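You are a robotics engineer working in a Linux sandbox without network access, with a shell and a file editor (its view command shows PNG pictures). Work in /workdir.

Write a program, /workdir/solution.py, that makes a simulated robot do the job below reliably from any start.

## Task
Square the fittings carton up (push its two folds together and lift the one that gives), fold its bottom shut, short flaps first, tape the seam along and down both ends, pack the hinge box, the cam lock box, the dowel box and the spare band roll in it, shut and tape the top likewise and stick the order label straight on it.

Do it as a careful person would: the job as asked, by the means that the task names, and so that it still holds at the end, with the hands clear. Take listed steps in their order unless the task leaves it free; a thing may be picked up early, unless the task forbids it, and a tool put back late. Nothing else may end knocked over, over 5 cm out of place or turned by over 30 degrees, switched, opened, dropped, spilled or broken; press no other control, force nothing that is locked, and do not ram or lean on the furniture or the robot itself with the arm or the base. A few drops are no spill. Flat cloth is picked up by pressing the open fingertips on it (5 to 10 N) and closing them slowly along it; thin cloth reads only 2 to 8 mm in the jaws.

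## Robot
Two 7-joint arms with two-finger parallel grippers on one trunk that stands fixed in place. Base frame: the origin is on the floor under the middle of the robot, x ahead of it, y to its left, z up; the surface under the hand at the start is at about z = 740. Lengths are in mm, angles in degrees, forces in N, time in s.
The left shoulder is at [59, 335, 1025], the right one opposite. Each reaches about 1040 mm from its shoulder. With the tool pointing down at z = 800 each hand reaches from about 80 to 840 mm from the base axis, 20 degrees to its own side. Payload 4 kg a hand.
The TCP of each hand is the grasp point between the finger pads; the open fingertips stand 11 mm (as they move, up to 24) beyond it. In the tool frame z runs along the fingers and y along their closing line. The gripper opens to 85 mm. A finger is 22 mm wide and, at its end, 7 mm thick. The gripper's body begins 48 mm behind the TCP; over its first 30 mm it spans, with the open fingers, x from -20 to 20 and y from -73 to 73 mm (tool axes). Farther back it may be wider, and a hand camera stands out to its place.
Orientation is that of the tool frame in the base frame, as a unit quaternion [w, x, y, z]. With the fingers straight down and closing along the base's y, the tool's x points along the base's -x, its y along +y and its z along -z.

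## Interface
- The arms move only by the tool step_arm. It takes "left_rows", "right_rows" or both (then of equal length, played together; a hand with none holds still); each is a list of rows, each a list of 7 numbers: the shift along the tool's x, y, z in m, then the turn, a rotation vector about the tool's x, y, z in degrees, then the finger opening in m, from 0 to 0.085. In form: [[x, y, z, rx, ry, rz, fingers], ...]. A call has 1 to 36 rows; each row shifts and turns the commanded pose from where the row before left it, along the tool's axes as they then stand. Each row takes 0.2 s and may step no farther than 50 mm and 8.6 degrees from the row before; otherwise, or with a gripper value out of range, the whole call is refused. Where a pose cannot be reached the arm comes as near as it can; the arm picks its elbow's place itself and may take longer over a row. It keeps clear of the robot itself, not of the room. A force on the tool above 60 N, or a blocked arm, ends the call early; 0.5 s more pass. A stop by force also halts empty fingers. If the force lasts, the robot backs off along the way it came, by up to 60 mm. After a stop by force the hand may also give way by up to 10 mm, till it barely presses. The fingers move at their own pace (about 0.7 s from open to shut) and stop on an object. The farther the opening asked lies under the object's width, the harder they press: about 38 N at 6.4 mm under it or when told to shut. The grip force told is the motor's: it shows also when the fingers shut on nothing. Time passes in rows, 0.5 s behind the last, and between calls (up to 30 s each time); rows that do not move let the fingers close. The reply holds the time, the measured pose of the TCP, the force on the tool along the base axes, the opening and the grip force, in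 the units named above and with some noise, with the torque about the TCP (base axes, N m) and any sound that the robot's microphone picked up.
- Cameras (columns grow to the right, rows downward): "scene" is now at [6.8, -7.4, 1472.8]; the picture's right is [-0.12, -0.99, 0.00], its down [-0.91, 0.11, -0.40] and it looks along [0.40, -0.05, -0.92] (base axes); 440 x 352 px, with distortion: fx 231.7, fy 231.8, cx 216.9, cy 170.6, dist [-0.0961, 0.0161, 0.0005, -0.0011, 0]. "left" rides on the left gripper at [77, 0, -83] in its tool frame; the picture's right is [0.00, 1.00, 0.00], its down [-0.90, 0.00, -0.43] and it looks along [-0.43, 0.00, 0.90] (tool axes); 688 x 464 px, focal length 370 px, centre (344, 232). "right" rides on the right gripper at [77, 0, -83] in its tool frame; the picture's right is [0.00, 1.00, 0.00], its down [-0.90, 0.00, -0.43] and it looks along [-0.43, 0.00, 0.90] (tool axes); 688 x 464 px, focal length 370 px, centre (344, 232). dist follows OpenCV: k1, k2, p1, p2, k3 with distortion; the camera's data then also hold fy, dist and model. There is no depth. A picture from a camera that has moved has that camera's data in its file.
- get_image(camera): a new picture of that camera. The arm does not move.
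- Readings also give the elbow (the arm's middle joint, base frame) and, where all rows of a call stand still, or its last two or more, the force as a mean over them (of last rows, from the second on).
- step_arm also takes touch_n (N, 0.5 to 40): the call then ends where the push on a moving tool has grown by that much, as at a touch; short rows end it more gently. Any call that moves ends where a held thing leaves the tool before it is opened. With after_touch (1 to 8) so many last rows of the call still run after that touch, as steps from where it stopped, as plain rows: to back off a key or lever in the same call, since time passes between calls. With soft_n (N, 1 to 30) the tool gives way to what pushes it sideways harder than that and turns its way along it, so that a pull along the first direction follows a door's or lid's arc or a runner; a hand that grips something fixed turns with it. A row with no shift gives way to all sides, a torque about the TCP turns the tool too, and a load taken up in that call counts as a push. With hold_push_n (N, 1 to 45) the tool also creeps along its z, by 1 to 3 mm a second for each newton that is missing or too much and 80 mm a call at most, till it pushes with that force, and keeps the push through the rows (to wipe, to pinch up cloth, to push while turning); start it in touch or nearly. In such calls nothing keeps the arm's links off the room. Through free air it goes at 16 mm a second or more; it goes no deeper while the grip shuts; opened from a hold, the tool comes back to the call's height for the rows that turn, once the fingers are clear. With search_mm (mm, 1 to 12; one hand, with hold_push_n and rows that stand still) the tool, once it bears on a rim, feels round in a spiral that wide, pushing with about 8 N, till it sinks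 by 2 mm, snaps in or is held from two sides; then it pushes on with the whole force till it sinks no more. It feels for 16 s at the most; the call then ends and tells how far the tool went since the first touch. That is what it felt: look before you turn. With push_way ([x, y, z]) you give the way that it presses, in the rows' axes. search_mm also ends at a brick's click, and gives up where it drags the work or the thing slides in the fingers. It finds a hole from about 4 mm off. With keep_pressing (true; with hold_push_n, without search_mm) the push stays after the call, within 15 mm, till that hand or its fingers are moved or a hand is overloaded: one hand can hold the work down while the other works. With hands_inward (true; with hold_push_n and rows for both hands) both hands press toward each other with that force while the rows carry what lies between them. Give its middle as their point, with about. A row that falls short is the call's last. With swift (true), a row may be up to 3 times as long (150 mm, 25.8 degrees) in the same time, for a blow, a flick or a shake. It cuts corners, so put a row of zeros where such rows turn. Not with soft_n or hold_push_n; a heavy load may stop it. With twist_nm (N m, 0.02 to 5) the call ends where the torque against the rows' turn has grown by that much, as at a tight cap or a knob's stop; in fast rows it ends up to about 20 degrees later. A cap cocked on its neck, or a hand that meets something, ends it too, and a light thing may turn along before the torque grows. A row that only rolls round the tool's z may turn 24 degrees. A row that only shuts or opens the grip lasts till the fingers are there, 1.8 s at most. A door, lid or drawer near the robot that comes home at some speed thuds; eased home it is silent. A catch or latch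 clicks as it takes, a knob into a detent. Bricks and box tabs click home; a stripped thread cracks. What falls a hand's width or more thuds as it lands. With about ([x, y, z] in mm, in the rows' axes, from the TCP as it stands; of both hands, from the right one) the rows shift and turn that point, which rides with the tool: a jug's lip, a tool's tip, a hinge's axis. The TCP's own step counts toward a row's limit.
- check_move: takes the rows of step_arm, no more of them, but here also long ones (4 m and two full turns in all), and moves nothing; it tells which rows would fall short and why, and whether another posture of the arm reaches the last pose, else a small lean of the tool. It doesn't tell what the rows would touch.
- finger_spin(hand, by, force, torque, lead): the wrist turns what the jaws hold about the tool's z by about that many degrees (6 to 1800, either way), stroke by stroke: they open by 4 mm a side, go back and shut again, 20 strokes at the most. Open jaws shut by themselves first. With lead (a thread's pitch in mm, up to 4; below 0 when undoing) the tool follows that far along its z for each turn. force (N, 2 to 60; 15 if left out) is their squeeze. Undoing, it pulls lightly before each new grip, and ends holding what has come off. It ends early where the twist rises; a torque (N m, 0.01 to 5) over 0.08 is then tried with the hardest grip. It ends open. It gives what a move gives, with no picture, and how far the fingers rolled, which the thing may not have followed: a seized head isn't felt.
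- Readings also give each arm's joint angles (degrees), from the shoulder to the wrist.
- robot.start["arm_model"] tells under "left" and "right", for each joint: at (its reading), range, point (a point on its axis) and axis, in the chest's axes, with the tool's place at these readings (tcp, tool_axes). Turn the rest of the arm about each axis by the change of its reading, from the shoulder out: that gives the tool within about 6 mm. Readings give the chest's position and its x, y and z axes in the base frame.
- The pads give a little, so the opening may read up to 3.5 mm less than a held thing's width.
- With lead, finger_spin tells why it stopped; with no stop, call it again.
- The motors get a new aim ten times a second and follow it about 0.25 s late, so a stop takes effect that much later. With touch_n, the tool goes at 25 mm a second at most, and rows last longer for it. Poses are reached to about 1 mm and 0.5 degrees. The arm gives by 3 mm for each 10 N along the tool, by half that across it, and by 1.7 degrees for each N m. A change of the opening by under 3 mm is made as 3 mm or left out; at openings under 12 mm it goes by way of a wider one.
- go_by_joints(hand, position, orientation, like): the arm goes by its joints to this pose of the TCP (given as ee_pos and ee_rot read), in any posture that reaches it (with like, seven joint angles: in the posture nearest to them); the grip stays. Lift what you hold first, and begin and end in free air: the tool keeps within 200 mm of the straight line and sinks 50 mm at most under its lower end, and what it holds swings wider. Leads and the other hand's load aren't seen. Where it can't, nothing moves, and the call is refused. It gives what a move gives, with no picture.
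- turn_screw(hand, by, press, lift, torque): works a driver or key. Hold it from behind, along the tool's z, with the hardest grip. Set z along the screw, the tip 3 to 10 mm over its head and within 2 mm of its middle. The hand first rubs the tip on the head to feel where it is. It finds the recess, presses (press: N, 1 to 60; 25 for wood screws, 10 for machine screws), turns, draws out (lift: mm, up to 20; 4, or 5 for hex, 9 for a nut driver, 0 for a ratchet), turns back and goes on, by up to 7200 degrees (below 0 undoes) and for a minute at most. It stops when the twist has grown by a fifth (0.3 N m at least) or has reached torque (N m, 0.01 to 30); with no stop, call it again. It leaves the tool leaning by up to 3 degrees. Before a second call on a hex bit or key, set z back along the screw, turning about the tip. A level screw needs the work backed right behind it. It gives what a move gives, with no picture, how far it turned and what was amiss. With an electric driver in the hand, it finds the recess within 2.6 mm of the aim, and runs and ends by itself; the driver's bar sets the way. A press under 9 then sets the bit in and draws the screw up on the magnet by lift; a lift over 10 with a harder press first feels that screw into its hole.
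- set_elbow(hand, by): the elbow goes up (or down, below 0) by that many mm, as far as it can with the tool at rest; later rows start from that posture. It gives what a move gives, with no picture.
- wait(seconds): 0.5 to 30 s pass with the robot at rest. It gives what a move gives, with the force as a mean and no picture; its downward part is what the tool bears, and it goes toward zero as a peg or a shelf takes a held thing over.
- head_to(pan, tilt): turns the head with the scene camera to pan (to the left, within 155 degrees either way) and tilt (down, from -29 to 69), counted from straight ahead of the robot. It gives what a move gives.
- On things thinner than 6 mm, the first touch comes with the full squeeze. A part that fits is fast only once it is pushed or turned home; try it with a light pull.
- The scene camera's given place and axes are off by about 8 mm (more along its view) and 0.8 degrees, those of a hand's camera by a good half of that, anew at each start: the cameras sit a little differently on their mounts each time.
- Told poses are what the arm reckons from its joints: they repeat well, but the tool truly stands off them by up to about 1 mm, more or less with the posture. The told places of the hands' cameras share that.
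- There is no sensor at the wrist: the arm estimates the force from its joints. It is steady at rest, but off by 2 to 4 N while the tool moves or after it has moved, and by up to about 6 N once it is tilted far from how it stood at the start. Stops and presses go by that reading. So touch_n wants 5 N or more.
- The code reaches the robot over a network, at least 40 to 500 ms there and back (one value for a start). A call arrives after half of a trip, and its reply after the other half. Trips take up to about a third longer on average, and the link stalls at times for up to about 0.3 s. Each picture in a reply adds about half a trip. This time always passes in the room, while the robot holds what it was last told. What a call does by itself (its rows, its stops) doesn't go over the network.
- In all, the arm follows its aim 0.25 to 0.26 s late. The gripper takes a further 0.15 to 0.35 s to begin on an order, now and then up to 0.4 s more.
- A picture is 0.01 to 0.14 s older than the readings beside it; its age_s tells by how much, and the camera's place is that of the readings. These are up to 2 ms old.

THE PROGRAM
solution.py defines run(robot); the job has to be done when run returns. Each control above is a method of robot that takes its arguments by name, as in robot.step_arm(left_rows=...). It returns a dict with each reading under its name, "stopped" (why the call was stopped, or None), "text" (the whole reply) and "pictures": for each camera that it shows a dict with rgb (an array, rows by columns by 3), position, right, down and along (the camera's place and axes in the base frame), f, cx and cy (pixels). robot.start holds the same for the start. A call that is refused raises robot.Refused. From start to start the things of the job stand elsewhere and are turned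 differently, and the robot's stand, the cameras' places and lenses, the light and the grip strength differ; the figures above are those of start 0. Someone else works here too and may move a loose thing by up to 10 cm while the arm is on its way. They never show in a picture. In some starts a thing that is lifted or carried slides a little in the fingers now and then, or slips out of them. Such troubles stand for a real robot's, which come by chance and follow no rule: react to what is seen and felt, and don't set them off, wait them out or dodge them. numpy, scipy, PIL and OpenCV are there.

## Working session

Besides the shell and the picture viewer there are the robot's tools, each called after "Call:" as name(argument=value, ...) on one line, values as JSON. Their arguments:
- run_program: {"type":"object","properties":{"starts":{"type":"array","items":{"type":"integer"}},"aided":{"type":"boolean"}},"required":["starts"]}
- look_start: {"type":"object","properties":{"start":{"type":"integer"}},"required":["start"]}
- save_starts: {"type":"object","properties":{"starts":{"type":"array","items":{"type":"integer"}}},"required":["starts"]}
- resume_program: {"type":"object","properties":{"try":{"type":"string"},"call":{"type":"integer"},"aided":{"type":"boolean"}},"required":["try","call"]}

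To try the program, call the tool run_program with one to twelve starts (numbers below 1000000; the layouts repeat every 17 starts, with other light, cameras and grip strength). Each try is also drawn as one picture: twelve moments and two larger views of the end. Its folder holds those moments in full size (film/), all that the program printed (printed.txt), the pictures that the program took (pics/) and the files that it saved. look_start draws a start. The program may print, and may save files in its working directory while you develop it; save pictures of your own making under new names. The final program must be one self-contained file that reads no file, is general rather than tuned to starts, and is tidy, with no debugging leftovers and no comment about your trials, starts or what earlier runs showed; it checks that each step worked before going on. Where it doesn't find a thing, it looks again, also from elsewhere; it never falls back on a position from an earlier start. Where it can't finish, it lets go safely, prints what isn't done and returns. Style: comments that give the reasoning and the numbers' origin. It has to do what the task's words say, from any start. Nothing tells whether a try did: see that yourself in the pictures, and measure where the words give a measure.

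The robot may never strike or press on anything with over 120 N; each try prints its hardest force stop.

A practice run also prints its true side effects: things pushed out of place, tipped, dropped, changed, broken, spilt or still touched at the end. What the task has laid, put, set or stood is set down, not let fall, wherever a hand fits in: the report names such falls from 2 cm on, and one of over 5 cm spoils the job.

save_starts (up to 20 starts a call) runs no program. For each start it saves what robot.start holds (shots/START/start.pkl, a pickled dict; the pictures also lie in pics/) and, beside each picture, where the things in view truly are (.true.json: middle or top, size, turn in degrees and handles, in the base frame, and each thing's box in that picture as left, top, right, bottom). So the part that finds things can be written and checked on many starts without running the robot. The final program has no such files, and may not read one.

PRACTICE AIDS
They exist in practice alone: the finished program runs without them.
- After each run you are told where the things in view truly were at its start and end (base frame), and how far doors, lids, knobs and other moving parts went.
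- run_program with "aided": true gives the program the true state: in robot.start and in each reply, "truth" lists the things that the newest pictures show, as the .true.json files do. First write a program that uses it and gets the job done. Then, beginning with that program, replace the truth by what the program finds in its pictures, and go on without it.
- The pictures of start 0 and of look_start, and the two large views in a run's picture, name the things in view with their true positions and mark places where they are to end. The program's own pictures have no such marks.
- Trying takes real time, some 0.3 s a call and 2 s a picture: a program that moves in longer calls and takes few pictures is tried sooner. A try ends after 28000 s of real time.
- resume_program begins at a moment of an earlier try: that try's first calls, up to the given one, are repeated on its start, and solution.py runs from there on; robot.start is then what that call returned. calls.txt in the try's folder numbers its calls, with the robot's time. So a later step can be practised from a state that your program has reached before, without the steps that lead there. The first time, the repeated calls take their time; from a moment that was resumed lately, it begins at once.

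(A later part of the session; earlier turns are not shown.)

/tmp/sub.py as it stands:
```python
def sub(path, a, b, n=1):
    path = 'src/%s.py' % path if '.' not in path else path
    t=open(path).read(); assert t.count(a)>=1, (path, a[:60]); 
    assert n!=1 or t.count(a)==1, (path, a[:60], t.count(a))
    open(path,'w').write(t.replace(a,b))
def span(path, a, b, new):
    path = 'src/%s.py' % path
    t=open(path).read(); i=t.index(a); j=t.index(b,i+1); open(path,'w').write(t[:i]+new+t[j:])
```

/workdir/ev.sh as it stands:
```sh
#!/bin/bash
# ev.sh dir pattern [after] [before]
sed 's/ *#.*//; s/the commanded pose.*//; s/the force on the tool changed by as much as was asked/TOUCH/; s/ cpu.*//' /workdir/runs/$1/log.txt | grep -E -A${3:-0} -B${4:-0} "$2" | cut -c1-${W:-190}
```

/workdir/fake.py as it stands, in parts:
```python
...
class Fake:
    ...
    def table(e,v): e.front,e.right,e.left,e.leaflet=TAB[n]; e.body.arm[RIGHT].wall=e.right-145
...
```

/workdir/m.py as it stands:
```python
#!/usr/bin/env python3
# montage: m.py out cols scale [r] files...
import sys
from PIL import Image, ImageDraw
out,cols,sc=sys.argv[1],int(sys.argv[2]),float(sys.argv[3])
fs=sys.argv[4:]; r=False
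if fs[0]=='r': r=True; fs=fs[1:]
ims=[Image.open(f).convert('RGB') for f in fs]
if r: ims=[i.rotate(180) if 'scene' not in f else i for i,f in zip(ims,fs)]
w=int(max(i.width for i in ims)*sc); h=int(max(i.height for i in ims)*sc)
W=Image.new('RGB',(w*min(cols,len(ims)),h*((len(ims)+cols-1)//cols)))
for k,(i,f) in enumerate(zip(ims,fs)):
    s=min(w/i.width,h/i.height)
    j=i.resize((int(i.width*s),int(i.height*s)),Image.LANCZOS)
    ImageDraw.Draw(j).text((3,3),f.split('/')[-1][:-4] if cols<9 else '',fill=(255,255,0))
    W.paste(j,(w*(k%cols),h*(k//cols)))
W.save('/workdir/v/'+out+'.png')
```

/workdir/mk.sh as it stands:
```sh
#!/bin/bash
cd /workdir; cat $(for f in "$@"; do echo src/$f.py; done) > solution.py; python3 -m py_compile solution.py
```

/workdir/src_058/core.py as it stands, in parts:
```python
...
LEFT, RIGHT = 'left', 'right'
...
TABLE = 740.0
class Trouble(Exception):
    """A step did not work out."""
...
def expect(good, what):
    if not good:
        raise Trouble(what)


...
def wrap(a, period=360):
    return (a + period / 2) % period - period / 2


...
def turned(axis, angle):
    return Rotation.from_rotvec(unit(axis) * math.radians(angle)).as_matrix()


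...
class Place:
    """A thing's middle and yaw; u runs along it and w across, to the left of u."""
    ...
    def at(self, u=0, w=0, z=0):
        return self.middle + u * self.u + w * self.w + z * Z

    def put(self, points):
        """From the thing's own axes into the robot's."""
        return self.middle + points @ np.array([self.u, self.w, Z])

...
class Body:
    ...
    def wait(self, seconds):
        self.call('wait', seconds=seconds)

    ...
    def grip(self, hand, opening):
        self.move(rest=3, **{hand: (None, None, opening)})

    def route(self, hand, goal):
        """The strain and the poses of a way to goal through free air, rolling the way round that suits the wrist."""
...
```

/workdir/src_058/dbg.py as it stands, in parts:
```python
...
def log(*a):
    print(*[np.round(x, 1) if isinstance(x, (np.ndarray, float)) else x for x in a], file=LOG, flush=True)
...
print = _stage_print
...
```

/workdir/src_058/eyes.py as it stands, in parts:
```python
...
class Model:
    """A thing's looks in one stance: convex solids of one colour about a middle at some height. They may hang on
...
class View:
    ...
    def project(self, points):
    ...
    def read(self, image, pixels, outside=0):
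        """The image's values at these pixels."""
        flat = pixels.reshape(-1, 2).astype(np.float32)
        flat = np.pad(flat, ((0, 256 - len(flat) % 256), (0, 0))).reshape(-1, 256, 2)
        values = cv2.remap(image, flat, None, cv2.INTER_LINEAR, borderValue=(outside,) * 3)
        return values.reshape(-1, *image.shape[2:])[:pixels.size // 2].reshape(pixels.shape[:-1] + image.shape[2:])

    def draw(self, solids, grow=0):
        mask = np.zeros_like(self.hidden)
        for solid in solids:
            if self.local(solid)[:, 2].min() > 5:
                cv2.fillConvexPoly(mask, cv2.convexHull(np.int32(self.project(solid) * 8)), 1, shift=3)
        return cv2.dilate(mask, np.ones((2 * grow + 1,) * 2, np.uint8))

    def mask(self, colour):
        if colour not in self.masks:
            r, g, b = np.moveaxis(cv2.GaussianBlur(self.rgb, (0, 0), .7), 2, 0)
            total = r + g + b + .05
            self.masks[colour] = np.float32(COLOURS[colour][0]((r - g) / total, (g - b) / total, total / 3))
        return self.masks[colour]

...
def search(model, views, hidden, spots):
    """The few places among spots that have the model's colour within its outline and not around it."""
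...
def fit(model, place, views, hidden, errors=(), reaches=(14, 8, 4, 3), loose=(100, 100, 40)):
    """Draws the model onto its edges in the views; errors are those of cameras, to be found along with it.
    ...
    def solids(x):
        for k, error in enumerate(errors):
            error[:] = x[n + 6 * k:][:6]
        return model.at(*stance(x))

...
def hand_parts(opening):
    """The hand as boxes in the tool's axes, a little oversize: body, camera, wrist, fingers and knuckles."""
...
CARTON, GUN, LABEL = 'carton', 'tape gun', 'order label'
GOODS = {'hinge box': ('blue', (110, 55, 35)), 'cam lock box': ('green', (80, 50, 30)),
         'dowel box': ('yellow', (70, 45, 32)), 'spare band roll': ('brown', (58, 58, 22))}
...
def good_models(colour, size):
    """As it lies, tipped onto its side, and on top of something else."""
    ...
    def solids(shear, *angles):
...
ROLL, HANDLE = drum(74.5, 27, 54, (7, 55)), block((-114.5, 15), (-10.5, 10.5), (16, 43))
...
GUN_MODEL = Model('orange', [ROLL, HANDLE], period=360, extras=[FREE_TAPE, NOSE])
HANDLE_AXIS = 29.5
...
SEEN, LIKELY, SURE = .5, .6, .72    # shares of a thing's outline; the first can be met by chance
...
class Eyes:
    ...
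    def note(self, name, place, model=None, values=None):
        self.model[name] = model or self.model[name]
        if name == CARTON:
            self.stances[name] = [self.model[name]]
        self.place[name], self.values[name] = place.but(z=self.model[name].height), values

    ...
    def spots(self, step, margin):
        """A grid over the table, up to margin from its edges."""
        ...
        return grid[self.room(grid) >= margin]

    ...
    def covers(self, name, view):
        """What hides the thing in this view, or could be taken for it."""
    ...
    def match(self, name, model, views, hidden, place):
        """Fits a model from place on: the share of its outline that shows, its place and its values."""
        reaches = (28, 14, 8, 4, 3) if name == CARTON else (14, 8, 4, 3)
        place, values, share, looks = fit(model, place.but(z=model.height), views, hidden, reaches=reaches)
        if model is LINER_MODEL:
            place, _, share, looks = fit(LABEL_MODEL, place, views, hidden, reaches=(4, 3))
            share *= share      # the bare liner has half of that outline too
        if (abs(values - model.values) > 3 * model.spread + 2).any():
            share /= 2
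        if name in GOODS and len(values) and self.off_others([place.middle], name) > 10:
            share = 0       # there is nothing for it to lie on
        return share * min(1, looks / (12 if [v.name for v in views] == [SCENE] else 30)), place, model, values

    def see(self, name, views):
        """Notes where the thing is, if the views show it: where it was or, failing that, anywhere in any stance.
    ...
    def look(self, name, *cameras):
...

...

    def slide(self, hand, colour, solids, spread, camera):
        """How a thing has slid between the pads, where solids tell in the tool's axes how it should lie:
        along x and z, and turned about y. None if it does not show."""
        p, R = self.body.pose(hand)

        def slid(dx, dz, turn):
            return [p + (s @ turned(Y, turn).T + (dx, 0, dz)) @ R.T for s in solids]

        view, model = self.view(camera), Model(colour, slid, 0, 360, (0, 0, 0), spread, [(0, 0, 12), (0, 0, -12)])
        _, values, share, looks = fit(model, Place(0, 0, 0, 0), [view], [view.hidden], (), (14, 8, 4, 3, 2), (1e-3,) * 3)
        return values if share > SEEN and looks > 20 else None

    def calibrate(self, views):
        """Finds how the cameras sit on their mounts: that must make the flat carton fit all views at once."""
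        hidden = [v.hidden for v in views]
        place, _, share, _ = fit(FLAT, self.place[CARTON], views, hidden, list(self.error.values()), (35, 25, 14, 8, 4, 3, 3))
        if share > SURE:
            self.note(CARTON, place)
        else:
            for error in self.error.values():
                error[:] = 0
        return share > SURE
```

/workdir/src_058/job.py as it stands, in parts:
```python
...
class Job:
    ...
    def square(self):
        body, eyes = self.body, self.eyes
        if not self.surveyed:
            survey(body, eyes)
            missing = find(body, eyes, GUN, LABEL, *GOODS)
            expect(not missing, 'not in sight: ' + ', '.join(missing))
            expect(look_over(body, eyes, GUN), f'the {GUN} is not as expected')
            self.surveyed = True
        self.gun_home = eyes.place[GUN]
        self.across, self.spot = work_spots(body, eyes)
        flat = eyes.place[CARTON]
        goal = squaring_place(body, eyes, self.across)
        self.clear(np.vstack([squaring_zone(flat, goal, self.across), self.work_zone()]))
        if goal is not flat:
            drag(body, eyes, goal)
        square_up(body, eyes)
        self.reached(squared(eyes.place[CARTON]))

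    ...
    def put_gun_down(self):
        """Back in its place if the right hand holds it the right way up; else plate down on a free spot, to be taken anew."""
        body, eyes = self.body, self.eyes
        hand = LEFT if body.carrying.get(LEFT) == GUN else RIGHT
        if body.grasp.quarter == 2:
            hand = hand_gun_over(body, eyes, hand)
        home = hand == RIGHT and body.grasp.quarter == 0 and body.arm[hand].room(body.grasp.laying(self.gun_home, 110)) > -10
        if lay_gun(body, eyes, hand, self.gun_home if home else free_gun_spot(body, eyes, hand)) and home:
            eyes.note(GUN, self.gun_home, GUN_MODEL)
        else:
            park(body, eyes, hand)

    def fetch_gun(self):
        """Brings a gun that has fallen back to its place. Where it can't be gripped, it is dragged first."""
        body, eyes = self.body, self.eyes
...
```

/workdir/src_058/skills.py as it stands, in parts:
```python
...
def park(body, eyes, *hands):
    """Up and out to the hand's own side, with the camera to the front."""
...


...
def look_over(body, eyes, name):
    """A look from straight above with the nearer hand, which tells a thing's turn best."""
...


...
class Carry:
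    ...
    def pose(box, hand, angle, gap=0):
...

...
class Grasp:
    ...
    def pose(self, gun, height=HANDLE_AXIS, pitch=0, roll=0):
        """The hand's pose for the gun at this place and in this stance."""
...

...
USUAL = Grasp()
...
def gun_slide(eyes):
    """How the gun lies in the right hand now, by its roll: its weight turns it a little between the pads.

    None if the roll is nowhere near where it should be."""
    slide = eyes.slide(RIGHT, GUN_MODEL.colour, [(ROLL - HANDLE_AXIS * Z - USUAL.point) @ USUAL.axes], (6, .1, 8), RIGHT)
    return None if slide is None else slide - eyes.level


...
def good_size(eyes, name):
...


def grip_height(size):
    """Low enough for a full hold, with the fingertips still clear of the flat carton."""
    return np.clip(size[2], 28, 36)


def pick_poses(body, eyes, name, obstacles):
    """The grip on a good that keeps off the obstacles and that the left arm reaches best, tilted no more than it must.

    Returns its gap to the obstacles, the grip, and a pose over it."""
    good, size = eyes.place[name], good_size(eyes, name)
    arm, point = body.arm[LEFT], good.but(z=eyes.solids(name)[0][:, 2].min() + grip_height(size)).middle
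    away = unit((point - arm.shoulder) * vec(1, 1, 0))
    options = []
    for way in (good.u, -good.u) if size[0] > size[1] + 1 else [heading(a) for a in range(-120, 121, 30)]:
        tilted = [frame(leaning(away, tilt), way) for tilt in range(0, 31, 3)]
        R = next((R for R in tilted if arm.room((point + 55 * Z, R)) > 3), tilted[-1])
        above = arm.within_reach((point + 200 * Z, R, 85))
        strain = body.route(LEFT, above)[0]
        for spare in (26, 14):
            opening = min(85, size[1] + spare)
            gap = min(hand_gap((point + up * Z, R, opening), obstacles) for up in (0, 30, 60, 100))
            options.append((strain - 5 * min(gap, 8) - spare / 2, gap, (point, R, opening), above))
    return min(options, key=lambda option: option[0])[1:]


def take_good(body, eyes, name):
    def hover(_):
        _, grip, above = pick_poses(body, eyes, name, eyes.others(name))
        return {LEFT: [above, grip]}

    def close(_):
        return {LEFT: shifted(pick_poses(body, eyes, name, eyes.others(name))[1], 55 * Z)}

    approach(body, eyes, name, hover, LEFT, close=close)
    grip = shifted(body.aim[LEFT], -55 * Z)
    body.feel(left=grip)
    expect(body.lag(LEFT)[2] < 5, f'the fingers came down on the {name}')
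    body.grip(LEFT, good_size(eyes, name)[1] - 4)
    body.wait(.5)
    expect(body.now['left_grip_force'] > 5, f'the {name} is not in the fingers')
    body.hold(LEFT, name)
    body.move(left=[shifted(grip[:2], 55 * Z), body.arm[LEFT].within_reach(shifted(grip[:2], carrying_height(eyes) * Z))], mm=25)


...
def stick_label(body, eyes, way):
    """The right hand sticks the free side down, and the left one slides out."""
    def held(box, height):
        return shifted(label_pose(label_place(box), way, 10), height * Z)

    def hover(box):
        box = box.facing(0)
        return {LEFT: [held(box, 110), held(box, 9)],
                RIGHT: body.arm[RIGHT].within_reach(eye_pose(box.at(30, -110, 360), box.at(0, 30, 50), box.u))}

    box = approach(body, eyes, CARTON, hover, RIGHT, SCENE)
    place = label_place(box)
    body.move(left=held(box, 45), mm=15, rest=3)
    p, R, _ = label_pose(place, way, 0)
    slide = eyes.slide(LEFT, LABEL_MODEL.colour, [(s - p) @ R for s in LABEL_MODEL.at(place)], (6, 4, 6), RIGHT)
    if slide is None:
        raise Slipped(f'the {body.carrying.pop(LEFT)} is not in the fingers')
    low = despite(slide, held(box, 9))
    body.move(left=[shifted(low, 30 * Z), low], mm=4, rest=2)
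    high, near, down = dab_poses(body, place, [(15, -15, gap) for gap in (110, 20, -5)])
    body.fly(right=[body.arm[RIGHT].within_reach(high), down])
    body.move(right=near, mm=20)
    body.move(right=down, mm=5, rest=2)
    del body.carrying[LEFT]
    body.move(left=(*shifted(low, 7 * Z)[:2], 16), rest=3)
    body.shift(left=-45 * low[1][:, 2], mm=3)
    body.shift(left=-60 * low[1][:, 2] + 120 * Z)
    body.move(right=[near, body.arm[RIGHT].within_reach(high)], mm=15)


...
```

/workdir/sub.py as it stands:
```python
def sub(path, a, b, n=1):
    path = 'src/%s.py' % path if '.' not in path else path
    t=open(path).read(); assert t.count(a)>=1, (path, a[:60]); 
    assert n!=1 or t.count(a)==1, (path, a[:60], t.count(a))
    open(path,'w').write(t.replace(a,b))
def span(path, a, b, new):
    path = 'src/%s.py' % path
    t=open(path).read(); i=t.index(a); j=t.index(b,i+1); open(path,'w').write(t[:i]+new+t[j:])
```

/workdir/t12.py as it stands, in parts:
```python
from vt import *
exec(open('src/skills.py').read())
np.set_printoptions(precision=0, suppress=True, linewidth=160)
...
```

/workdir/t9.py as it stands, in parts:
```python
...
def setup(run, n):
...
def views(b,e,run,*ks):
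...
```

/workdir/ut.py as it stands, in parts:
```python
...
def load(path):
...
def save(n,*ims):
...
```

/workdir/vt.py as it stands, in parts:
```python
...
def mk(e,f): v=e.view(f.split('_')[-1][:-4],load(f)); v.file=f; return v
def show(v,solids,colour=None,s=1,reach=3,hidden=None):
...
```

```bash
cd /workdir && python3 - <<'EOF'
import glob,re,collections
n=collections.Counter(); s=collections.Counter(); per=[]
for f in sorted(glob.glob('runs/05[0-8]_*/log.txt')):
    name=None; k=0; m=0
    for l in open(f):
        g=re.match(r'  see (hinge|cam|dowel|spare).* l sh',l)
        if g: name=g[1]
        if re.search(r'take_good:\d+\s*$|take_good:\d+  \|',l): n[name]+=1; k+=1
        if l.startswith('!!') and 'is not in the fingers' in l and 'gun' not in l and 'label' not in l: n[name]-=1; k-=1
        if l.startswith('!!') and 'slipped out of the fingers' in l and 'gun' not in l: s[name]+=1; m+=1
    if k: per.append('%s:%d/%d'%(f[5:-8].replace('_start','.'),m,k))
print(n,s); print(*per)
EOF
for s in 18 25; do echo "== $s"; W=150 ./ev.sh 058_start$s "lay_gun|true gun|gun_slide|Trying to tape|fallen|lift |see tape|free_gun" | grep -v '^--' | sed 's/|.*T[ .0-9]*//' | tail -$((s==18?34:12)); done
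```

```text
Counter({'hinge': 68, 'dowel': 66, 'cam': 58, 'spare': 46}) Counter({'spare': 6, 'hinge': 4, 'dowel': 2, 'cam': 1})
050.0:0/8 050.1:0/6 050.12:0/6 050.15:0/3 050.16:0/7 050.2:0/6 050.3:1/7 050.6:1/7 054.0:0/4 054.1:0/6 054.15:0/8 054.16:0/5 054.2:0/2 054.3:0/6 054.5:0/6 054.6:1/8 055.10:1/2 055.11:0/1 055.13:0/1 055.4:0/1 055.7:0/1 056.0:1/8 056.10:0/5 056.11:0/5 056.12:0/6 056.13:0/5 056.14:0/6 056.15:0/7 056.2:1/7 056.4:0/5 056.7:0/4 056.8:0/7 056.9:0/4 058.17:2/10 058.18:1/7 058.20:0/6 058.21:0/5 058.22:1/7 058.23:0/6 058.24:0/5 058.25:1/9 058.32:0/6 058.33:2/7
== 18
  -> gun_slide [0.5 0.  2.2]
  true gun: dx -0.8 z at centre 0.6 turn 0.1
243 lay_gun:1449  r[634 -53 847] e[-1 1 0] F[-0 -1 -3] g22/44 
244 lay_gun:1451  r[633 -54 796] e[-2 0 -1] F[1 0 -2] g22/45 
245 lay_gun:1453  r[633 -54 778] e[-1 0 1] F[1 1 2] g22/44 
246 lay_gun:1455  r[633 -54 778] e[-1 -0 1] F[1 -0 1] g50/0 
247 lay_gun:1457  r[632 -55 1016] e[0 0 -1] F[1 -0 0] g50/0 
  see tape g 0.7 l+r+s sh [73] [633 -55 740] y-141.9   moved [-1 -1] 0 err [1 -1] 0.1
  see tape g 0.7 l+r+s sh [74] [633 -55 740] y-141.9   moved [-0 -0] 0 err [1 -2] 0.1
  see tape g 1.0 r sh [97] [632 -55 740] y-141.9   moved [-1 -0] -0 err [0 -2] 0.1
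  see tape g 1.0 r sh [100] [633 -55 740] y-141.9   moved [0 0] -0 err [0 -2] 0.1
  -> gun_slide [ 1.2 -0.  -0.1]
  true gun: dx -0.0 z at centre 0.4 turn 0.6
  lift right 0 0
  -> gun_slide [0.1 0.  0.3]
  true gun: dx -0.4 z at centre 0.7 turn 0.6
  -> gun_slide [0.5 0.  0.3]
  true gun: dx -0.2 z at centre 0.6 turn 0.1
554 lay_gun:1445  r[610 -66 1063] e[0 0 0] F[0 -0 -3] g22/44 
  -> gun_slide [-0.1  0.  -0.1]
  true gun: dx -0.6 z at centre 0.5 turn 1.5
557 lay_gun:1449 SLIPPED stopped in row 9 (right hand): the held thing left the tool; 
!! Trying to tape the top: the tape gun slipped out of the fingers.
574 find_fallen_gun:1563  l[500 412 1080] e[-0 -0 -0] F[1 1 -2] g85/0 
575 find_fallen_gun:1566  r[571 -91 1041] e[-0 -0 1] F[2 -2 -0] g85/0 
577 find_fallen_gun:1566  r[571 67 1040] e[-0 -0 -0] F[2 -1 1] g85/0 
  fallen True near [642 -12 775] sh [80 74 45 41 38] [597 -47 740] y-138 [31 -1 -3] true [580 -85 769] y-139 t0
  lift right 0 0
587 lay_gun:1445  r[602 -65 1098] e[1 -0 1] F[1 0 -4] g22/44 
588 lay_gun:1451  r[634 -49 920] e[-0 -1 -3] F[1 -1 -2] g22/44 
589 lay_gun:1451  r[658 -37 793] e[1 -1 -4] F[1 -0 -3] g22/44 
590 lay_gun:1453  r[658 -37 778] e[0 -1 1] F[1 -2 6] g22/43 
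591 lay_gun:1455  r[658 -36 778] e[1 -0 1] F[1 -1 2] g50/0 
592 lay_gun:1457  r[633 -50 1001] e[-0 -1 -3] F[1 -0 0] g50/0 
== 25
  -> gun_slide [ 0.6 -0.   0.3]
  true gun: dx -1.1 z at centre -0.9 turn 0.3
  -> gun_slide [ 0.2 -0.  -0.3]
  true gun: dx -1.1 z at centre -0.4 turn 0.1
529 lay_gun:1445  r[560 -225 1077] e[-0 -0 0] F[0 0 -5] g22/26 
  -> gun_slide [ 1.  -0.   0.1]
  true gun: dx -0.3 z at centre -0.3 turn -0.9
532 lay_gun:1449  r[561 -224 847] e[1 -0 -0] F[-0 -2 -4] g22/26 
533 lay_gun:1451  r[561 -225 796] e[1 -1 -1] F[-0 -1 -4] g22/25 
534 lay_gun:1453  r[562 -225 777] e[2 -1 -0] F[-1 -1 -4] g22/25 
535 lay_gun:1455  r[562 -225 777] e[2 -1 -0] F[-0 -2 -2] g51/0 
536 lay_gun:1457  r[560 -224 1018] e[0 0 0] F[-0 -1 -1] g51/0 
```

```bash
cd /workdir && for s in 18 25; do echo "== $s"; W=150 ./ev.sh 058_start$s "see tape|^== [0-4]" | grep -v '^--' | sed 's/|.*T[ .0-9]*//' | head -11; done;  W=150 ./ev.sh 058_start18 "handle of the tape" 0 7 | sed 's/|.*T[ .0-9]*//'
```

```text
== 18
== 0 square the carton up call 0
  see tape g 0.7 l+r+s sh [64 22 68 18] [633 -54 740] y-141.0    err [113 104] 32.0
  see tape g 1.0 r sh [98] [634 -54 740] y-142.0   moved [1 -1] -1 err [113 104] 31.0
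== 1 stand it bottom up call 85
== 2 fold the short bottom flaps call 97
== 3 fold the long bottom flaps call 107
== 4 tape the bottom call 151
  see tape g 0.5 r sh [53 7 7 5 6] [634 -55 740] y-141.8   moved [-0 -0] 0 
  see tape g 0.6 r sh [55 2 4 4 1] [633 -54 740] y-141.4   moved [-0 0] 0 err [113 104] 31.6
  see tape g 0.7 l+r+s sh [45 72 12 9 4] [522 -157 740] y7.0   moved [-112 -103] -31 err [2 1] 0.0
== 4 tape the bottom call 186
== 25
== 0 square the carton up call 0
  see tape g 0.7 l+r+s sh [66 9 15 67] [560 -225 740] y-53.4    err [8 75] -55.4
  see tape g 0.8 r sh [85] [560 -225 740] y-54.7   moved [0 1] -1 err [9 75] -56.7
== 1 stand it bottom up call 116
== 2 fold the short bottom flaps call 128
== 3 fold the long bottom flaps call 138
== 4 tape the bottom call 182
  see tape g 0.9 r sh [52 95 7 3 7] [551 -298 740] y1.4   moved [-9 -74] 56 
  see tape g 1.0 r sh [96] [552 -299 740] y1.4   moved [1 -1] -0 
  see tape g 0.9 r sh [86] [552 -300 740] y1.4   moved [0 -1] 0 err [0 0] -0.6
  see tape g 0.8 l+r+s sh [81] [563 -224 740] y-55.4   moved [3 0] -1 err [1 -1] -0.4
157 hold_shut:1407  l[518 195 934] e[1 -1 11] F[-2 2 21] g58/7 
158 take_gun:1416  r[633 -55 1018] e[-1 -1 1] F[0 -1 1] g50/0 
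  see tape g 0.5 r sh [53 7 7 5 6] [634 -55 740] y-141.8   moved [-0 -0] 0 
160 take_gun:1416  r[633 -55 847] e[-1 -0 -0] F[1 0 1] g50/0 
  see tape g 0.6 r sh [55 2 4 4 1] [633 -54 740] y-141.4   moved [-0 0] 0 err [113 104] 31.6
162 take_gun:1417  r[633 -55 776] e[-1 -0 -1] F[-0 -0 2] g50/0 
163 take_gun:1418  r[633 -55 776] e[-1 -1 -1] F[1 -1 2] g0/36 
!! Trying to tape the bottom: the handle of the tape gun is not in the fingers.
```

```bash
cd /workdir && cat > ed.py <<'EOF'
from sub import *
sub('eyes', '''        if (abs(values - model.values) > 3 * model.spread + 2).any():''', '''        if name == GUN:         # only its handle tells which way it points
            _, _, part, looks = fit(Model(model.colour, model.solids(*values)[1:2]), place, views, hidden, (), (3,), (1, 1, 1))
            share = min(share, part + .2)
        if (abs(values - model.values) > 3 * model.spread + 2).any():''')
sub('job', '''            eyes.note(GUN, self.gun_home, GUN_MODEL)
        else:
            park(body, eyes, hand)
''', '''            eyes.note(GUN, self.gun_home, GUN_MODEL)
            if eyes.look(GUN, hand) or look_over(body, eyes, GUN):
                return
            del eyes.place[GUN]
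        park(body, eyes, hand)
''')
span('skills', 'def grip_height(', 'def pick_poses(', '''def grip_height(size):
    """At its top: the fingertips then reach 19 mm down its sides, past the widest part of the roll, and not to the table."""
    return np.clip(size[2], 23, 36)


''')
sub('skills', '''        strain = body.route(LEFT, above)[0]
''', '''        strain = body.route(LEFT, above)[0] + 100 * abs(R[2, 1])       # the fingers should close level
''')
sub('skills', '''    body.grip(LEFT, good_size(eyes, name)[1] - 4)
    body.wait(.5)
    expect(body.now['left_grip_force'] > 5, f'the {name} is not in the fingers')
''', '''    # 4 mm under its width is firm and does not dent a box; the roll is up to 3 mm out of round.
    length, width, _ = good_size(eyes, name)
    body.grip(LEFT, width - (7 if length == width else 4))
    body.wait(.5)
    if body.now['left_grip_force'] < 5:
        body.grip(LEFT, grip[2])
        raise Trouble(f'the {name} is not in the fingers')
''')
EOF
python3 ed.py; ./mk.sh core eyes skills job dbg; python3 -c "
exec(open('src/core.py').read()+open('src/eyes.py').read()); print(np.ptp(good_models(*GOODS['spare band roll'])[0].solids()[0],axis=0).tolist())"
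cat > t14.py <<'EOF'
from t9 import *
for n in (18,25,17,20,21,22,23,24,32,33):
    run=f'058_start{n}'; b,e=setup(run,n)
    L=open(f'runs/{run}/log.txt').read()
    m=re.search(r'fit calibrate \[(\S+) (\S+) \S+\] (\S+)',L); e.note(CARTON,Place(float(m[1]),float(m[2]),TABLE,float(m[3])))
    ks=sorted(int(f.split('/')[-1][:3]) for f in glob.glob(f'runs/{run}/pics/0[1-5]*.png'))[4:]
    vs=views(b,e,run,*ks[:3]); s=e.see(GUN,vs); p=e.place.get(GUN)
    print(n,round(s,2),p and (np.round(p.middle[:2]),round(wrap(p.yaw))))
EOF
python3 t14.py; W=170 ./ev.sh 058_start17 "has slid|in the way" 0 7 | sed 's/|.*T[ .0-9]*//'
```

```text
[58.0, 58.0, 22.0]
18 0.69 (array([ 522., -158.]), 7)
25 0.64 (array([ 553., -298.]), 2)
17 0.0 None
20 0.0 None
21 0.72 (array([ 672., -147.]), -5)
22 0.72 (array([ 499., -311.]), 0)
23 0.62 (array([ 575., -195.]), 6)
24 0.7 (array([ 580., -263.]), 0)
32 0.71 (array([ 614., -350.]), 2)
33 0.83 (array([ 498., -279.]), -6)
111 drag:1092  l[523 37 812] e[1 0 0] F[-1 0 -1] g0/14 r[524 -193 815] e[1 -0 1] F[-0 2 0] g0/17 
112 drag:1093  l[523 37 912] e[1 -0 0] F[0 -1 -0] g0/13 r[524 -193 915] e[1 -0 0] F[-2 2 -1] g0/16 
113 square_up:1120  l[518 128 965] e[1 -0 1] F[0 -1 -1] g0/13 r[521 -285 970] e[1 -1 -0] F[0 3 -2] g0/16 
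  see carton 0.9 l+r+s sh [92] [546 -76 740] y-89.6 form 0  moved [-2 2] 0 err [43 -75] -0.6
117 square_up:1120  l[513 131 829] e[-2 -0 -1] F[-0 -1 0] g0/13 r[518 -281 836] e[-0 1 1] F[-2 4 1] g0/16 
  see carton 0.8 l+r+s sh [82] [546 -75 740] y-89.7 form 0  moved [-0 1] -0 err [43 -74] -0.7
121 square_up:1122  l[514 131 805] e[0 0 0] F[-1 -1 -1] g0/14 r[519 -280 818] e[0 0 0] F[-2 2 3] g0/16 OP stopped in r
!! Trying to square the carton up: something is in the way.
--
589 lift_gun:1430  r[467 -336 807] e[1 -1 -0] F[-2 2 -5] g22/26 
590 lift_gun:1431  r[466 -335 1077] e[-0 0 -0] F[-1 1 -5] g22/26 
591 tape_seam:1498  r[700 104 1058] e[-1 0 -1] F[1 1 -4] g22/25 
592 by_joints:386 J r[702 104 1059] e[-0 -0 0] F[-1 2 -6] g22/26 
  fit slide [-0 0 0] 0.0 [-2.1  0.  -3.8] 48.4 124
  -> gun_slide None
  true gun: dx -2.8 z at centre 0.4 turn -0.2
!! Trying to tape the top: the tape gun has slid in the fingers.
```

```bash
cd /workdir && W=150 ./ev.sh 058_start17 "see tape|^== 0|squaring_place|work_spots|^!!|see carton.*form 0" | grep -v '^--' | head -32; ls runs/058_start17/o59*; ./m.py a 2 .55 runs/058_start17/o120_car.jpg runs/058_start17/o593_fit.jpg;  python3 - <<'EOF'
from PIL import Image
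a=Image.open('/workdir/runs/058_start17/o120_car.jpg'); b=Image.open('/workdir/runs/058_start17/o593_fit.jpg')
W=Image.new('RGB',(1376,928)); W.paste(a.crop((0,0,1376,464)),(0,0)); W.paste(a.crop((1376,0,1956,464)),(0,464)); W.paste(b,(688,464)); W.resize((1100,742)).save('/workdir/v/a.png')
EOF
```

```text
== 0 square the carton up call 0
  see carton 0.9 s sh [94 94 94 13] [478 -53 740] y-88.4 form 0   err [47 -64] 1.6
  see tape g 0.5 l+r+s sh [44 9 15 52] [486 -230 740] y-66.6    err [23 97] -66.6
  see tape g 0.8 l+r+s sh [78] [475 -253 740] y-56.6   moved [-11 -22] 10 err [12 75] -56.6
  see tape g 0.7 r sh [74] [475 -253 740] y-56.9   moved [0 0] -0 err [12 75] -56.9
  -> work_spots [494 20 864] y-90 [518 180 864] y-10
  -> squaring_place [533 11 740] y-89
!! Trying to square the carton up: the dowel box slipped out of the fingers.
  see carton 0.9 l+r+s sh [92 92 92 45 92 31 33 12 9 8] [474 -63 740] y-89.6 form 0  moved [0 1] -0 err [43 -74] 0.4
  see tape g 0.5 l+r+s sh [53 48 11 8 10] [472 -255 740] y-53.2   moved [-3 -3] 4 err [9 72] -53.2
  see tape g 0.8 l+r+s sh [75] [472 -256 740] y-53.7   moved [0 -1] -0 err [9 71] -53.7
== 0 square the carton up call 52
  -> work_spots [554 -20 864] y-90 [518 140 864] y-15
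  -> squaring_place [549 -78 740] y-90
  see carton 1.0 l+r+s sh [96] [473 -64 740] y-89.6 form 0  moved [-0 -1] 0 
  see carton 0.8 l+r+s sh [77] [473 -64 740] y-89.6 form 0  moved [-0 1] -0 err [42 -75] 0.4
  see carton 0.9 l+r+s sh [92] [546 -76 740] y-89.6 form 0  moved [-2 2] 0 err [43 -75] -0.6
  see carton 0.8 l+r+s sh [82] [546 -75 740] y-89.7 form 0  moved [-0 1] -0 err [43 -74] -0.7
!! Trying to square the carton up: something is in the way.
  see carton 0.9 l+r+s sh [92 92 7 24 9 42 19 12 11 10] [546 -74 740] y-89.4 form 0  moved [-1 1] 0 err [43 -74] -0.4
  see tape g 0.7 l+r+s sh [37 68 11 13 30] [465 -335 740] y-6.0   moved [-7 -79] 48 err [1 -1] 0.0
== 0 square the carton up call 143
  -> work_spots [566 140 864] y-90 [518 160 864] y-15
  -> squaring_place [561 61 740] y-90
  see carton 1.0 l+r+s sh [96] [546 -75 740] y-89.5 form 0  moved [0 -1] -0 err [43 -75] -0.5
  see carton 0.8 l+r+s sh [83] [545 -75 740] y-89.8 form 0  moved [-0 0] -0 err [42 -75] -0.8
  see carton 1.0 l+r+s sh [96] [560 58 740] y-90.2 form 0  moved [-0 -3] -0 err [42 -76] -0.2
  see carton 0.6 l+r+s sh [64 62 7 11 61] [560 58 740] y-90.3 form 0  moved [-0 1] -0 err [42 -76] -0.3
  see tape g 0.9 r sh [94] [465 -335 740] y-6.3   moved [-0 0] -0 
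  see tape g 0.9 r sh [90] [465 -335 740] y-6.3   moved [0 -1] 0 err [1 -1] -0.3
!! Trying to pack it and fold the short top flaps: the hinge box slipped out of the fingers.
  see tape g 0.8 l+r+s sh [75] [466 -335 740] y-6.2   moved [1 -0] -0 err [1 -1] -0.2
runs/058_start17/o593_fit.jpg
```

View /workdir/v/a.png

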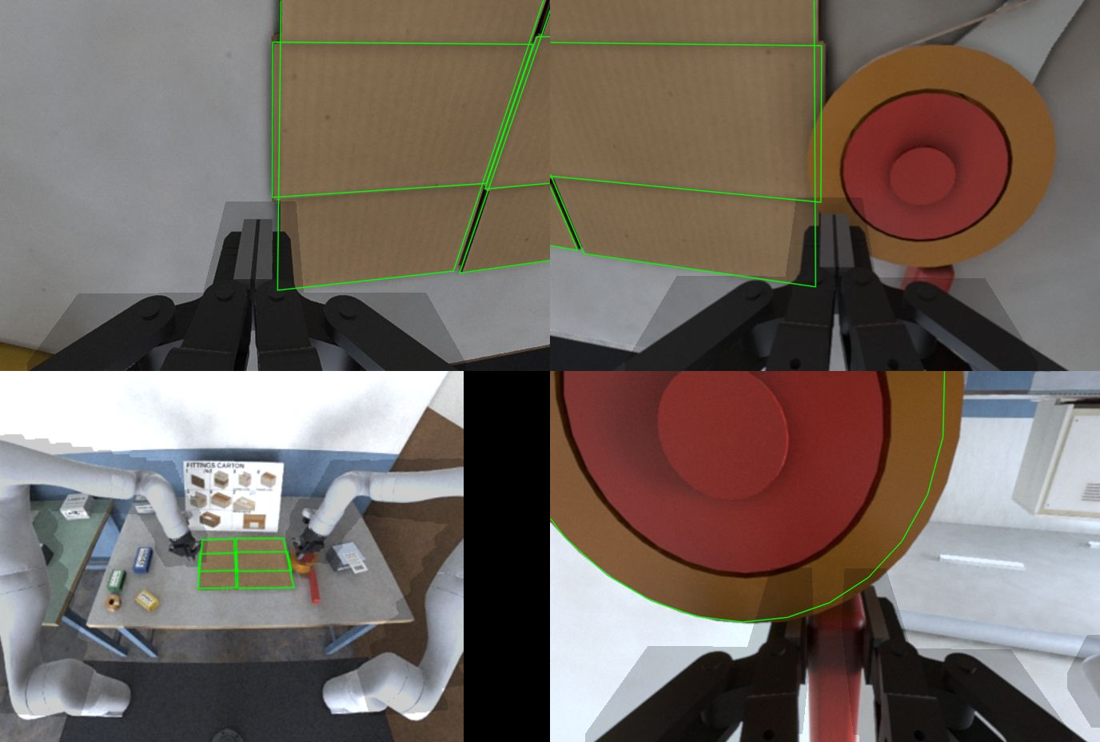

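```bash
cd /workdir && cat > t15.py <<'EOF'
from t9 import *
exec(open('src/skills.py').read())
from multiprocessing import Pool
solids=[(ROLL - HANDLE_AXIS * Z - USUAL.point) @ USUAL.axes]
def one(n):
    run=f'058_start{n}'; b,e=setup(run,n); L=open(f'runs/{run}/log.txt').read()
    T=[(float(a),float(c)) for a,c in re.findall(r'true gun: dx (\S+) z at centre \S+ turn (\S+)',L)]
    fs=sorted(glob.glob(f'runs/{run}/pics/*_right.png'),key=lambda f:int(f.split('/')[-1].split('_')[0])); put(b,fs[1]); mk(e,fs[1]); out=[]
    for f in fs:
        im=load(f)['rgb'].astype(float); c=im[40:120,160:280].mean((0,1)); d=im[20:60,20:60].mean((0,1))
        if not (c[0]>2*c[1] and im[150:200,150:300,0].mean()>2*im[150:200,150:300,1].mean()): continue
        put(b,f,22); v=mk(e,f); p,R=b.pose(RIGHT); v.hidden=v.draw([p+s@R.T for s in hand_parts(22)],10); row=[]
        for sy in (.001,.3,2):
            m=Model('orange',lambda dx,dz,t,dy:[p+(s@turned(Y,t).T+(dx,dy,dz))@R.T for s in solids],0,360,(0,0,0,0),(6,.1,8,sy),[(0,0,12,0),(0,0,-12,0)])
            _,val,sh,lk=fit(m,Place(0,0,0,0),[v],[v.hidden],(),(14,8,4,3,2),(1e-3,)*3); row+=[val[0],val[2],sh*100,val[3]]
        out.append([p[2]<790]+row)
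    if len(out)!=len(T): return n,len(out),len(T),None
    err=[]
    for o,t in zip(out,T):
        r=np.reshape(o[1:],(3,4))
        if o[0]: lev=r.copy(); t0=t
        else: err.append(np.c_[r[:,0]-lev[:,0]-t[0]+t0[0], r[:,1]-lev[:,1]-t[1]+t0[1], r[:,2], r[:,3]])
    return n,len(out),len(T),np.array(err)
np.set_printoptions(precision=1,suppress=True,linewidth=170)
R=Pool(4).map(one,(17,18,20,21,22,23,24,25,32,33))
for n,a,c,err in R:
    print(n,a,c,*([] if err is None else ['dx',abs(err[:,:,0]).max(0),'turn',abs(err[:,:,1]).max(0),'share',err[:,:,2].min(0),'dy',err[:,2,3].mean().round(1)]))
EOF
python3 t15.py
```

```text
17 11 11 dx [1.7 0.9 1. ] turn [1.  1.1 0.8] share [51.2 92.7 96.1] dy 2.3
18 8 8 dx [1.4 1.1 0.9] turn [1.8 1.  0.9] share [63.1 62.3 61.8] dy -0.3
20 8 8 dx [2.5 2.6 2. ] turn [1.1 1.3 0.9] share [64.8 68.6 70.3] dy 1.1
21 8 8 dx [1.1 0.9 1.1] turn [1.3 0.8 0.9] share [63.8 64.1 61.5] dy 0.8
22 8 8 dx [0.8 0.7 0.9] turn [0.9 1.1 1.4] share [65.3 66.1 66.1] dy 0.3
23 8 8 dx [0.6 1.1 0.7] turn [0.9 1.2 0.6] share [61.7 61.  60.2] dy 1.1
24 8 8 dx [1.  0.6 0.6] turn [0.9 1.2 1.4] share [62.6 94.3 95.2] dy 1.8
25 8 8 dx [1.3 1.  0.6] turn [0.7 1.1 0.6] share [52.8 73.4 80.8] dy 1.9
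32 8 8 dx [1.6 1.  0.9] turn [2.2 1.5 0.4] share [56.1 88.8 95.7] dy 1.8
33 9 9 dx [1.3 1.  0.7] turn [1.1 1.2 1.3] share [69.2 86.  84.3] dy 1.1
```

```bash
cd /workdir && cat > ed.py <<'EOF'
from sub import *
span('eyes', '    def slide(self', '    def calibrate(', '''    def slide(self, hand, colour, solids, spread, camera):
        """How a thing has slid between the pads, where solids tell in the tool's axes how it should lie:
        along x and z, and turned about y. None if it does not show. A shift along y is the camera's error."""
        p, R = self.body.pose(hand)

        def slid(dx, dz, turn, dy):
            return [p + (s @ turned(Y, turn).T + (dx, dy, dz)) @ R.T for s in solids]

        view, model = self.view(camera), Model(colour, slid, 0, 360, (0, 0, 0, 0), spread, [(0, 0, 12, 0), (0, 0, -12, 0)])
        _, values, share, looks = fit(model, Place(0, 0, 0, 0), [view], [view.hidden], (), (14, 8, 4, 3, 2), (1e-3,) * 3)
        return values[:3] if share > .4 and looks > 20 else None       # part of its outline may be against a like colour

''')
sub('skills', '(6, .1, 8), RIGHT)', '(6, .1, 8, 2), RIGHT)')
sub('skills', '(6, 4, 6), RIGHT)', '(6, 4, 6, .1), RIGHT)')
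sub('job', '''            expect(look_over(body, eyes, GUN), f'the {GUN} is not as expected')''', '''            expect(look_over(body, eyes, GUN) > LIKELY, f'the {GUN} is not as expected')''')
EOF
python3 ed.py; ./mk.sh core eyes skills job dbg; cat > t14.py <<'EOF'
from t9 import *
for n in (17,20):
    run=f'058_start{n}'; b,e=setup(run,n)
    L=open(f'runs/{run}/log.txt').read()
    m=re.search(r'fit calibrate \[(\S+) (\S+) \S+\] (\S+)',L); e.note(CARTON,Place(float(m[1]),float(m[2]),TABLE,float(m[3])))
    ks=sorted(int(f.split('/')[-1][:3]) for f in glob.glob(f'runs/{run}/pics/0[1-5]*.png'))[4:]
    vs=views(b,e,run,*ks[:3]); hid=[e.covers(GUN,v) for v in vs]
    for p in search(GUN_MODEL,vs,hid,e.spots(7,-10)):
        q,_,sh,lk=fit(GUN_MODEL,p,vs,hid); print(n,np.round(p.middle[:2]),round(wrap(p.yaw)),np.round(q.middle[:2]),round(wrap(q.yaw)),round(sh,2),lk, fit(Model('orange',[HANDLE]),q,vs,hid,(),(3,),(1,1,1))[2:])
        if abs(wrap(q.yaw))<20: best=q
    from PIL import Image
    if n==17: Image.fromarray(show(vs[1],GUN_MODEL.at(best),'orange',2,3,hid[1])[100:800,200:1100]).save('v/a.png')
EOF
python3 t14.py
```

```text
17 [ 472. -322.] 0 [ 467. -321.] 4 0.44 126 (np.float64(0.38571428571428573), 70)
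17 [ 535. -315.] 10 [ 544. -311.] 10 0.09 152 (np.float64(0.19718309859154928), 71)
17 [ 507. -315.] 10 [ 509. -314.] 9 0.14 137 (np.float64(0.2112676056338028), 71)
17 [ 514. -266.] 40 [ 510. -268.] 43 0.11 109 (np.float64(0.14864864864864866), 74)
20 [ 534. -295.] 10 [ 532. -295.] 12 0.69 182 (np.float64(0.26785714285714285), 56)
20 [ 590. -253.] 30 [ 589. -253.] 31 0.04 236 (np.float64(0.08235294117647059), 85)
20 [ 562. -274.] 20 [ 561. -276.] 23 0.11 202 (np.float64(0.14705882352941177), 68)
20 [ 653. -239.] 140 [ 653. -243.] 136 0.12 203 (np.float64(0.21978021978021978), 91)
```

View /workdir/v/a.png

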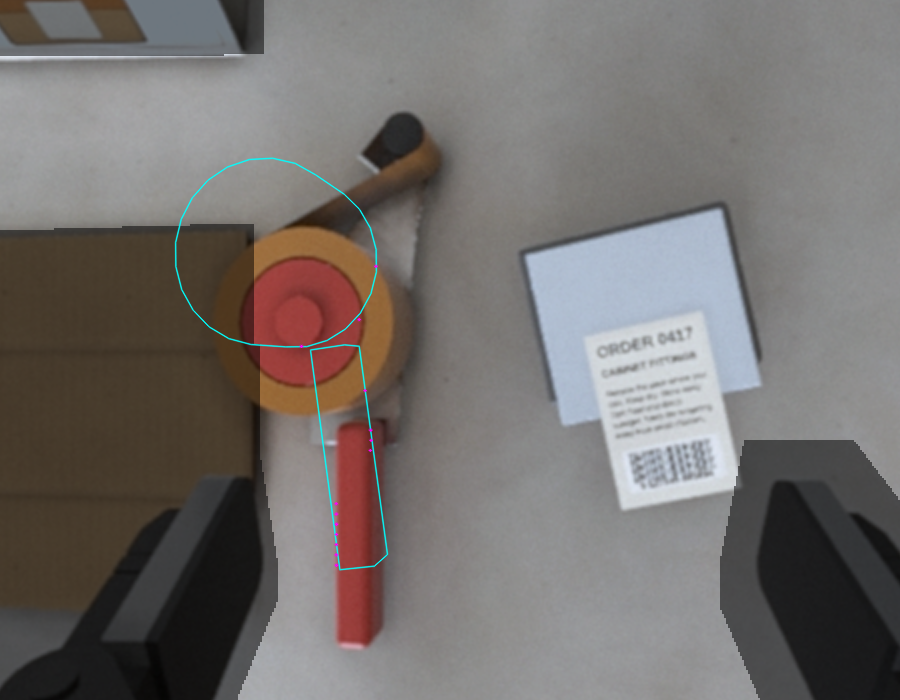

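```bash
cd /workdir && cat > ed.py <<'EOF'
from sub import *
sub('eyes', '''            _, _, part, looks = fit(Model(model.colour, model.solids(*values)[1:2]), place, views, hidden, (), (3,), (1, 1, 1))
            share = min(share, part + .2)
''', '''            axis = np.linspace(*model.at(place, values)[1].reshape(2, 4, 3).mean(1), 12)
            share *= min(1, 2.5 * max(v.read(v.mask('red'), v.project(axis)).mean() for v in views))
''')
sub('eyes', "# only its handle tells which way it points", "# only its red handle tells which way it points")
EOF
python3 ed.py; ./mk.sh core eyes skills job dbg; cat > t14.py <<'EOF'
from t9 import *
from multiprocessing import Pool
def one(n):
    run=f'058_start{n}'; b,e=setup(run,n)
    L=open(f'runs/{run}/log.txt').read()
    m=re.search(r'fit calibrate \[(\S+) (\S+) \S+\] (\S+)',L); e.note(CARTON,Place(float(m[1]),float(m[2]),TABLE,float(m[3])))
    fs=sorted(glob.glob(f'runs/{run}/pics/0[1-5]*.png'))[4:]; ks=[int(f.split('/')[-1][:3]) for f in fs]; out=[n]
    while 'scene' in fs[2] and 'left' in fs[0]:
        vs=views(b,e,run,*ks[:3]); s=e.see(GUN,vs); p=e.place.get(GUN); out+=[round(float(s),2),p and (*map(int,p.middle[:2]),round(wrap(p.yaw)))]; fs,ks=fs[3:],ks[3:]
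    s=e.see(GUN,views(b,e,run,ks[0])); p=e.place.get(GUN); out+=['|',round(float(s),2),p and (*map(int,p.middle[:2]),round(wrap(p.yaw)))]
    return out
for o in Pool(4).map(one,(17,18,20,21,22,23,24,25,32,33)): print(*o)
EOF
python3 t14.py
```

```text
17 0.0 None 0.94 (464, -328, 1) | 0.83 (464, -328, 0)
18 | 0.79 (522, -158, 7)
20 | 0.0 None
21 0.72 (671, -147, -5) 0.96 (671, -147, -5) | 0.92 (671, -147, -5)
22 | 0.0 None
23 | 0.0 None
24 0.7 (579, -263, 0) | 0.91 (579, -262, 0)
25 0.64 (552, -298, 2) | 0.88 (551, -298, 2)
32 0.71 (614, -350, 2) 0.95 (613, -349, 1) | 0.89 (614, -350, 1)
33 | 0.0 None
```

```bash
cd /workdir && sed -i "s#pics/0\[1-5\]\*.png'))\[4:\]#pics/0[0-5]*.png'))[8:]#" t14.py && python3 t14.py; ls runs/058_start20/film | tr '\n' ' '; ./m.py a 5 .4 $(for s in 17 18 20 21 22 23 24 25 32 33; do ls runs/058_start$s/o*_fit.jpg | tail -1; done)
```

```text
17 0.0 None 0.94 (464, -328, 1) | 0.83 (464, -328, 0)
18 0.66 (522, -157, 7) | 0.91 (521, -157, 7)
20 0.72 (534, -297, 14) 0.96 (534, -298, 15) 0.77 (533, -297, 14) 0.91 (533, -298, 14) | 0.91 (534, -297, 14)
21 0.72 (671, -147, -5) 0.96 (671, -147, -5) | 0.92 (671, -147, -5)
22 0.76 (499, -311, 0) | 0.92 (499, -311, 0)
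23 0.64 (574, -195, 6) | 0.9 (574, -195, 6)
24 0.7 (579, -263, 0) | 0.91 (579, -262, 0)
25 0.64 (552, -298, 2) | 0.88 (551, -298, 2)
32 0.71 (614, -350, 2) 0.95 (613, -349, 1) | 0.89 (614, -350, 1)
33 0.8 (498, -278, -6) 0.9 (498, -279, -6) | 0.92 (498, -278, -6)
00_0s.png 01_96s.png 02_217s.png 03_339s.png 04_487s.png 05_637s.png 06_796s.png 07_927s.png 08_1008s.png 09_1089s.png 10_1179s.png 11_1348s.png 
```

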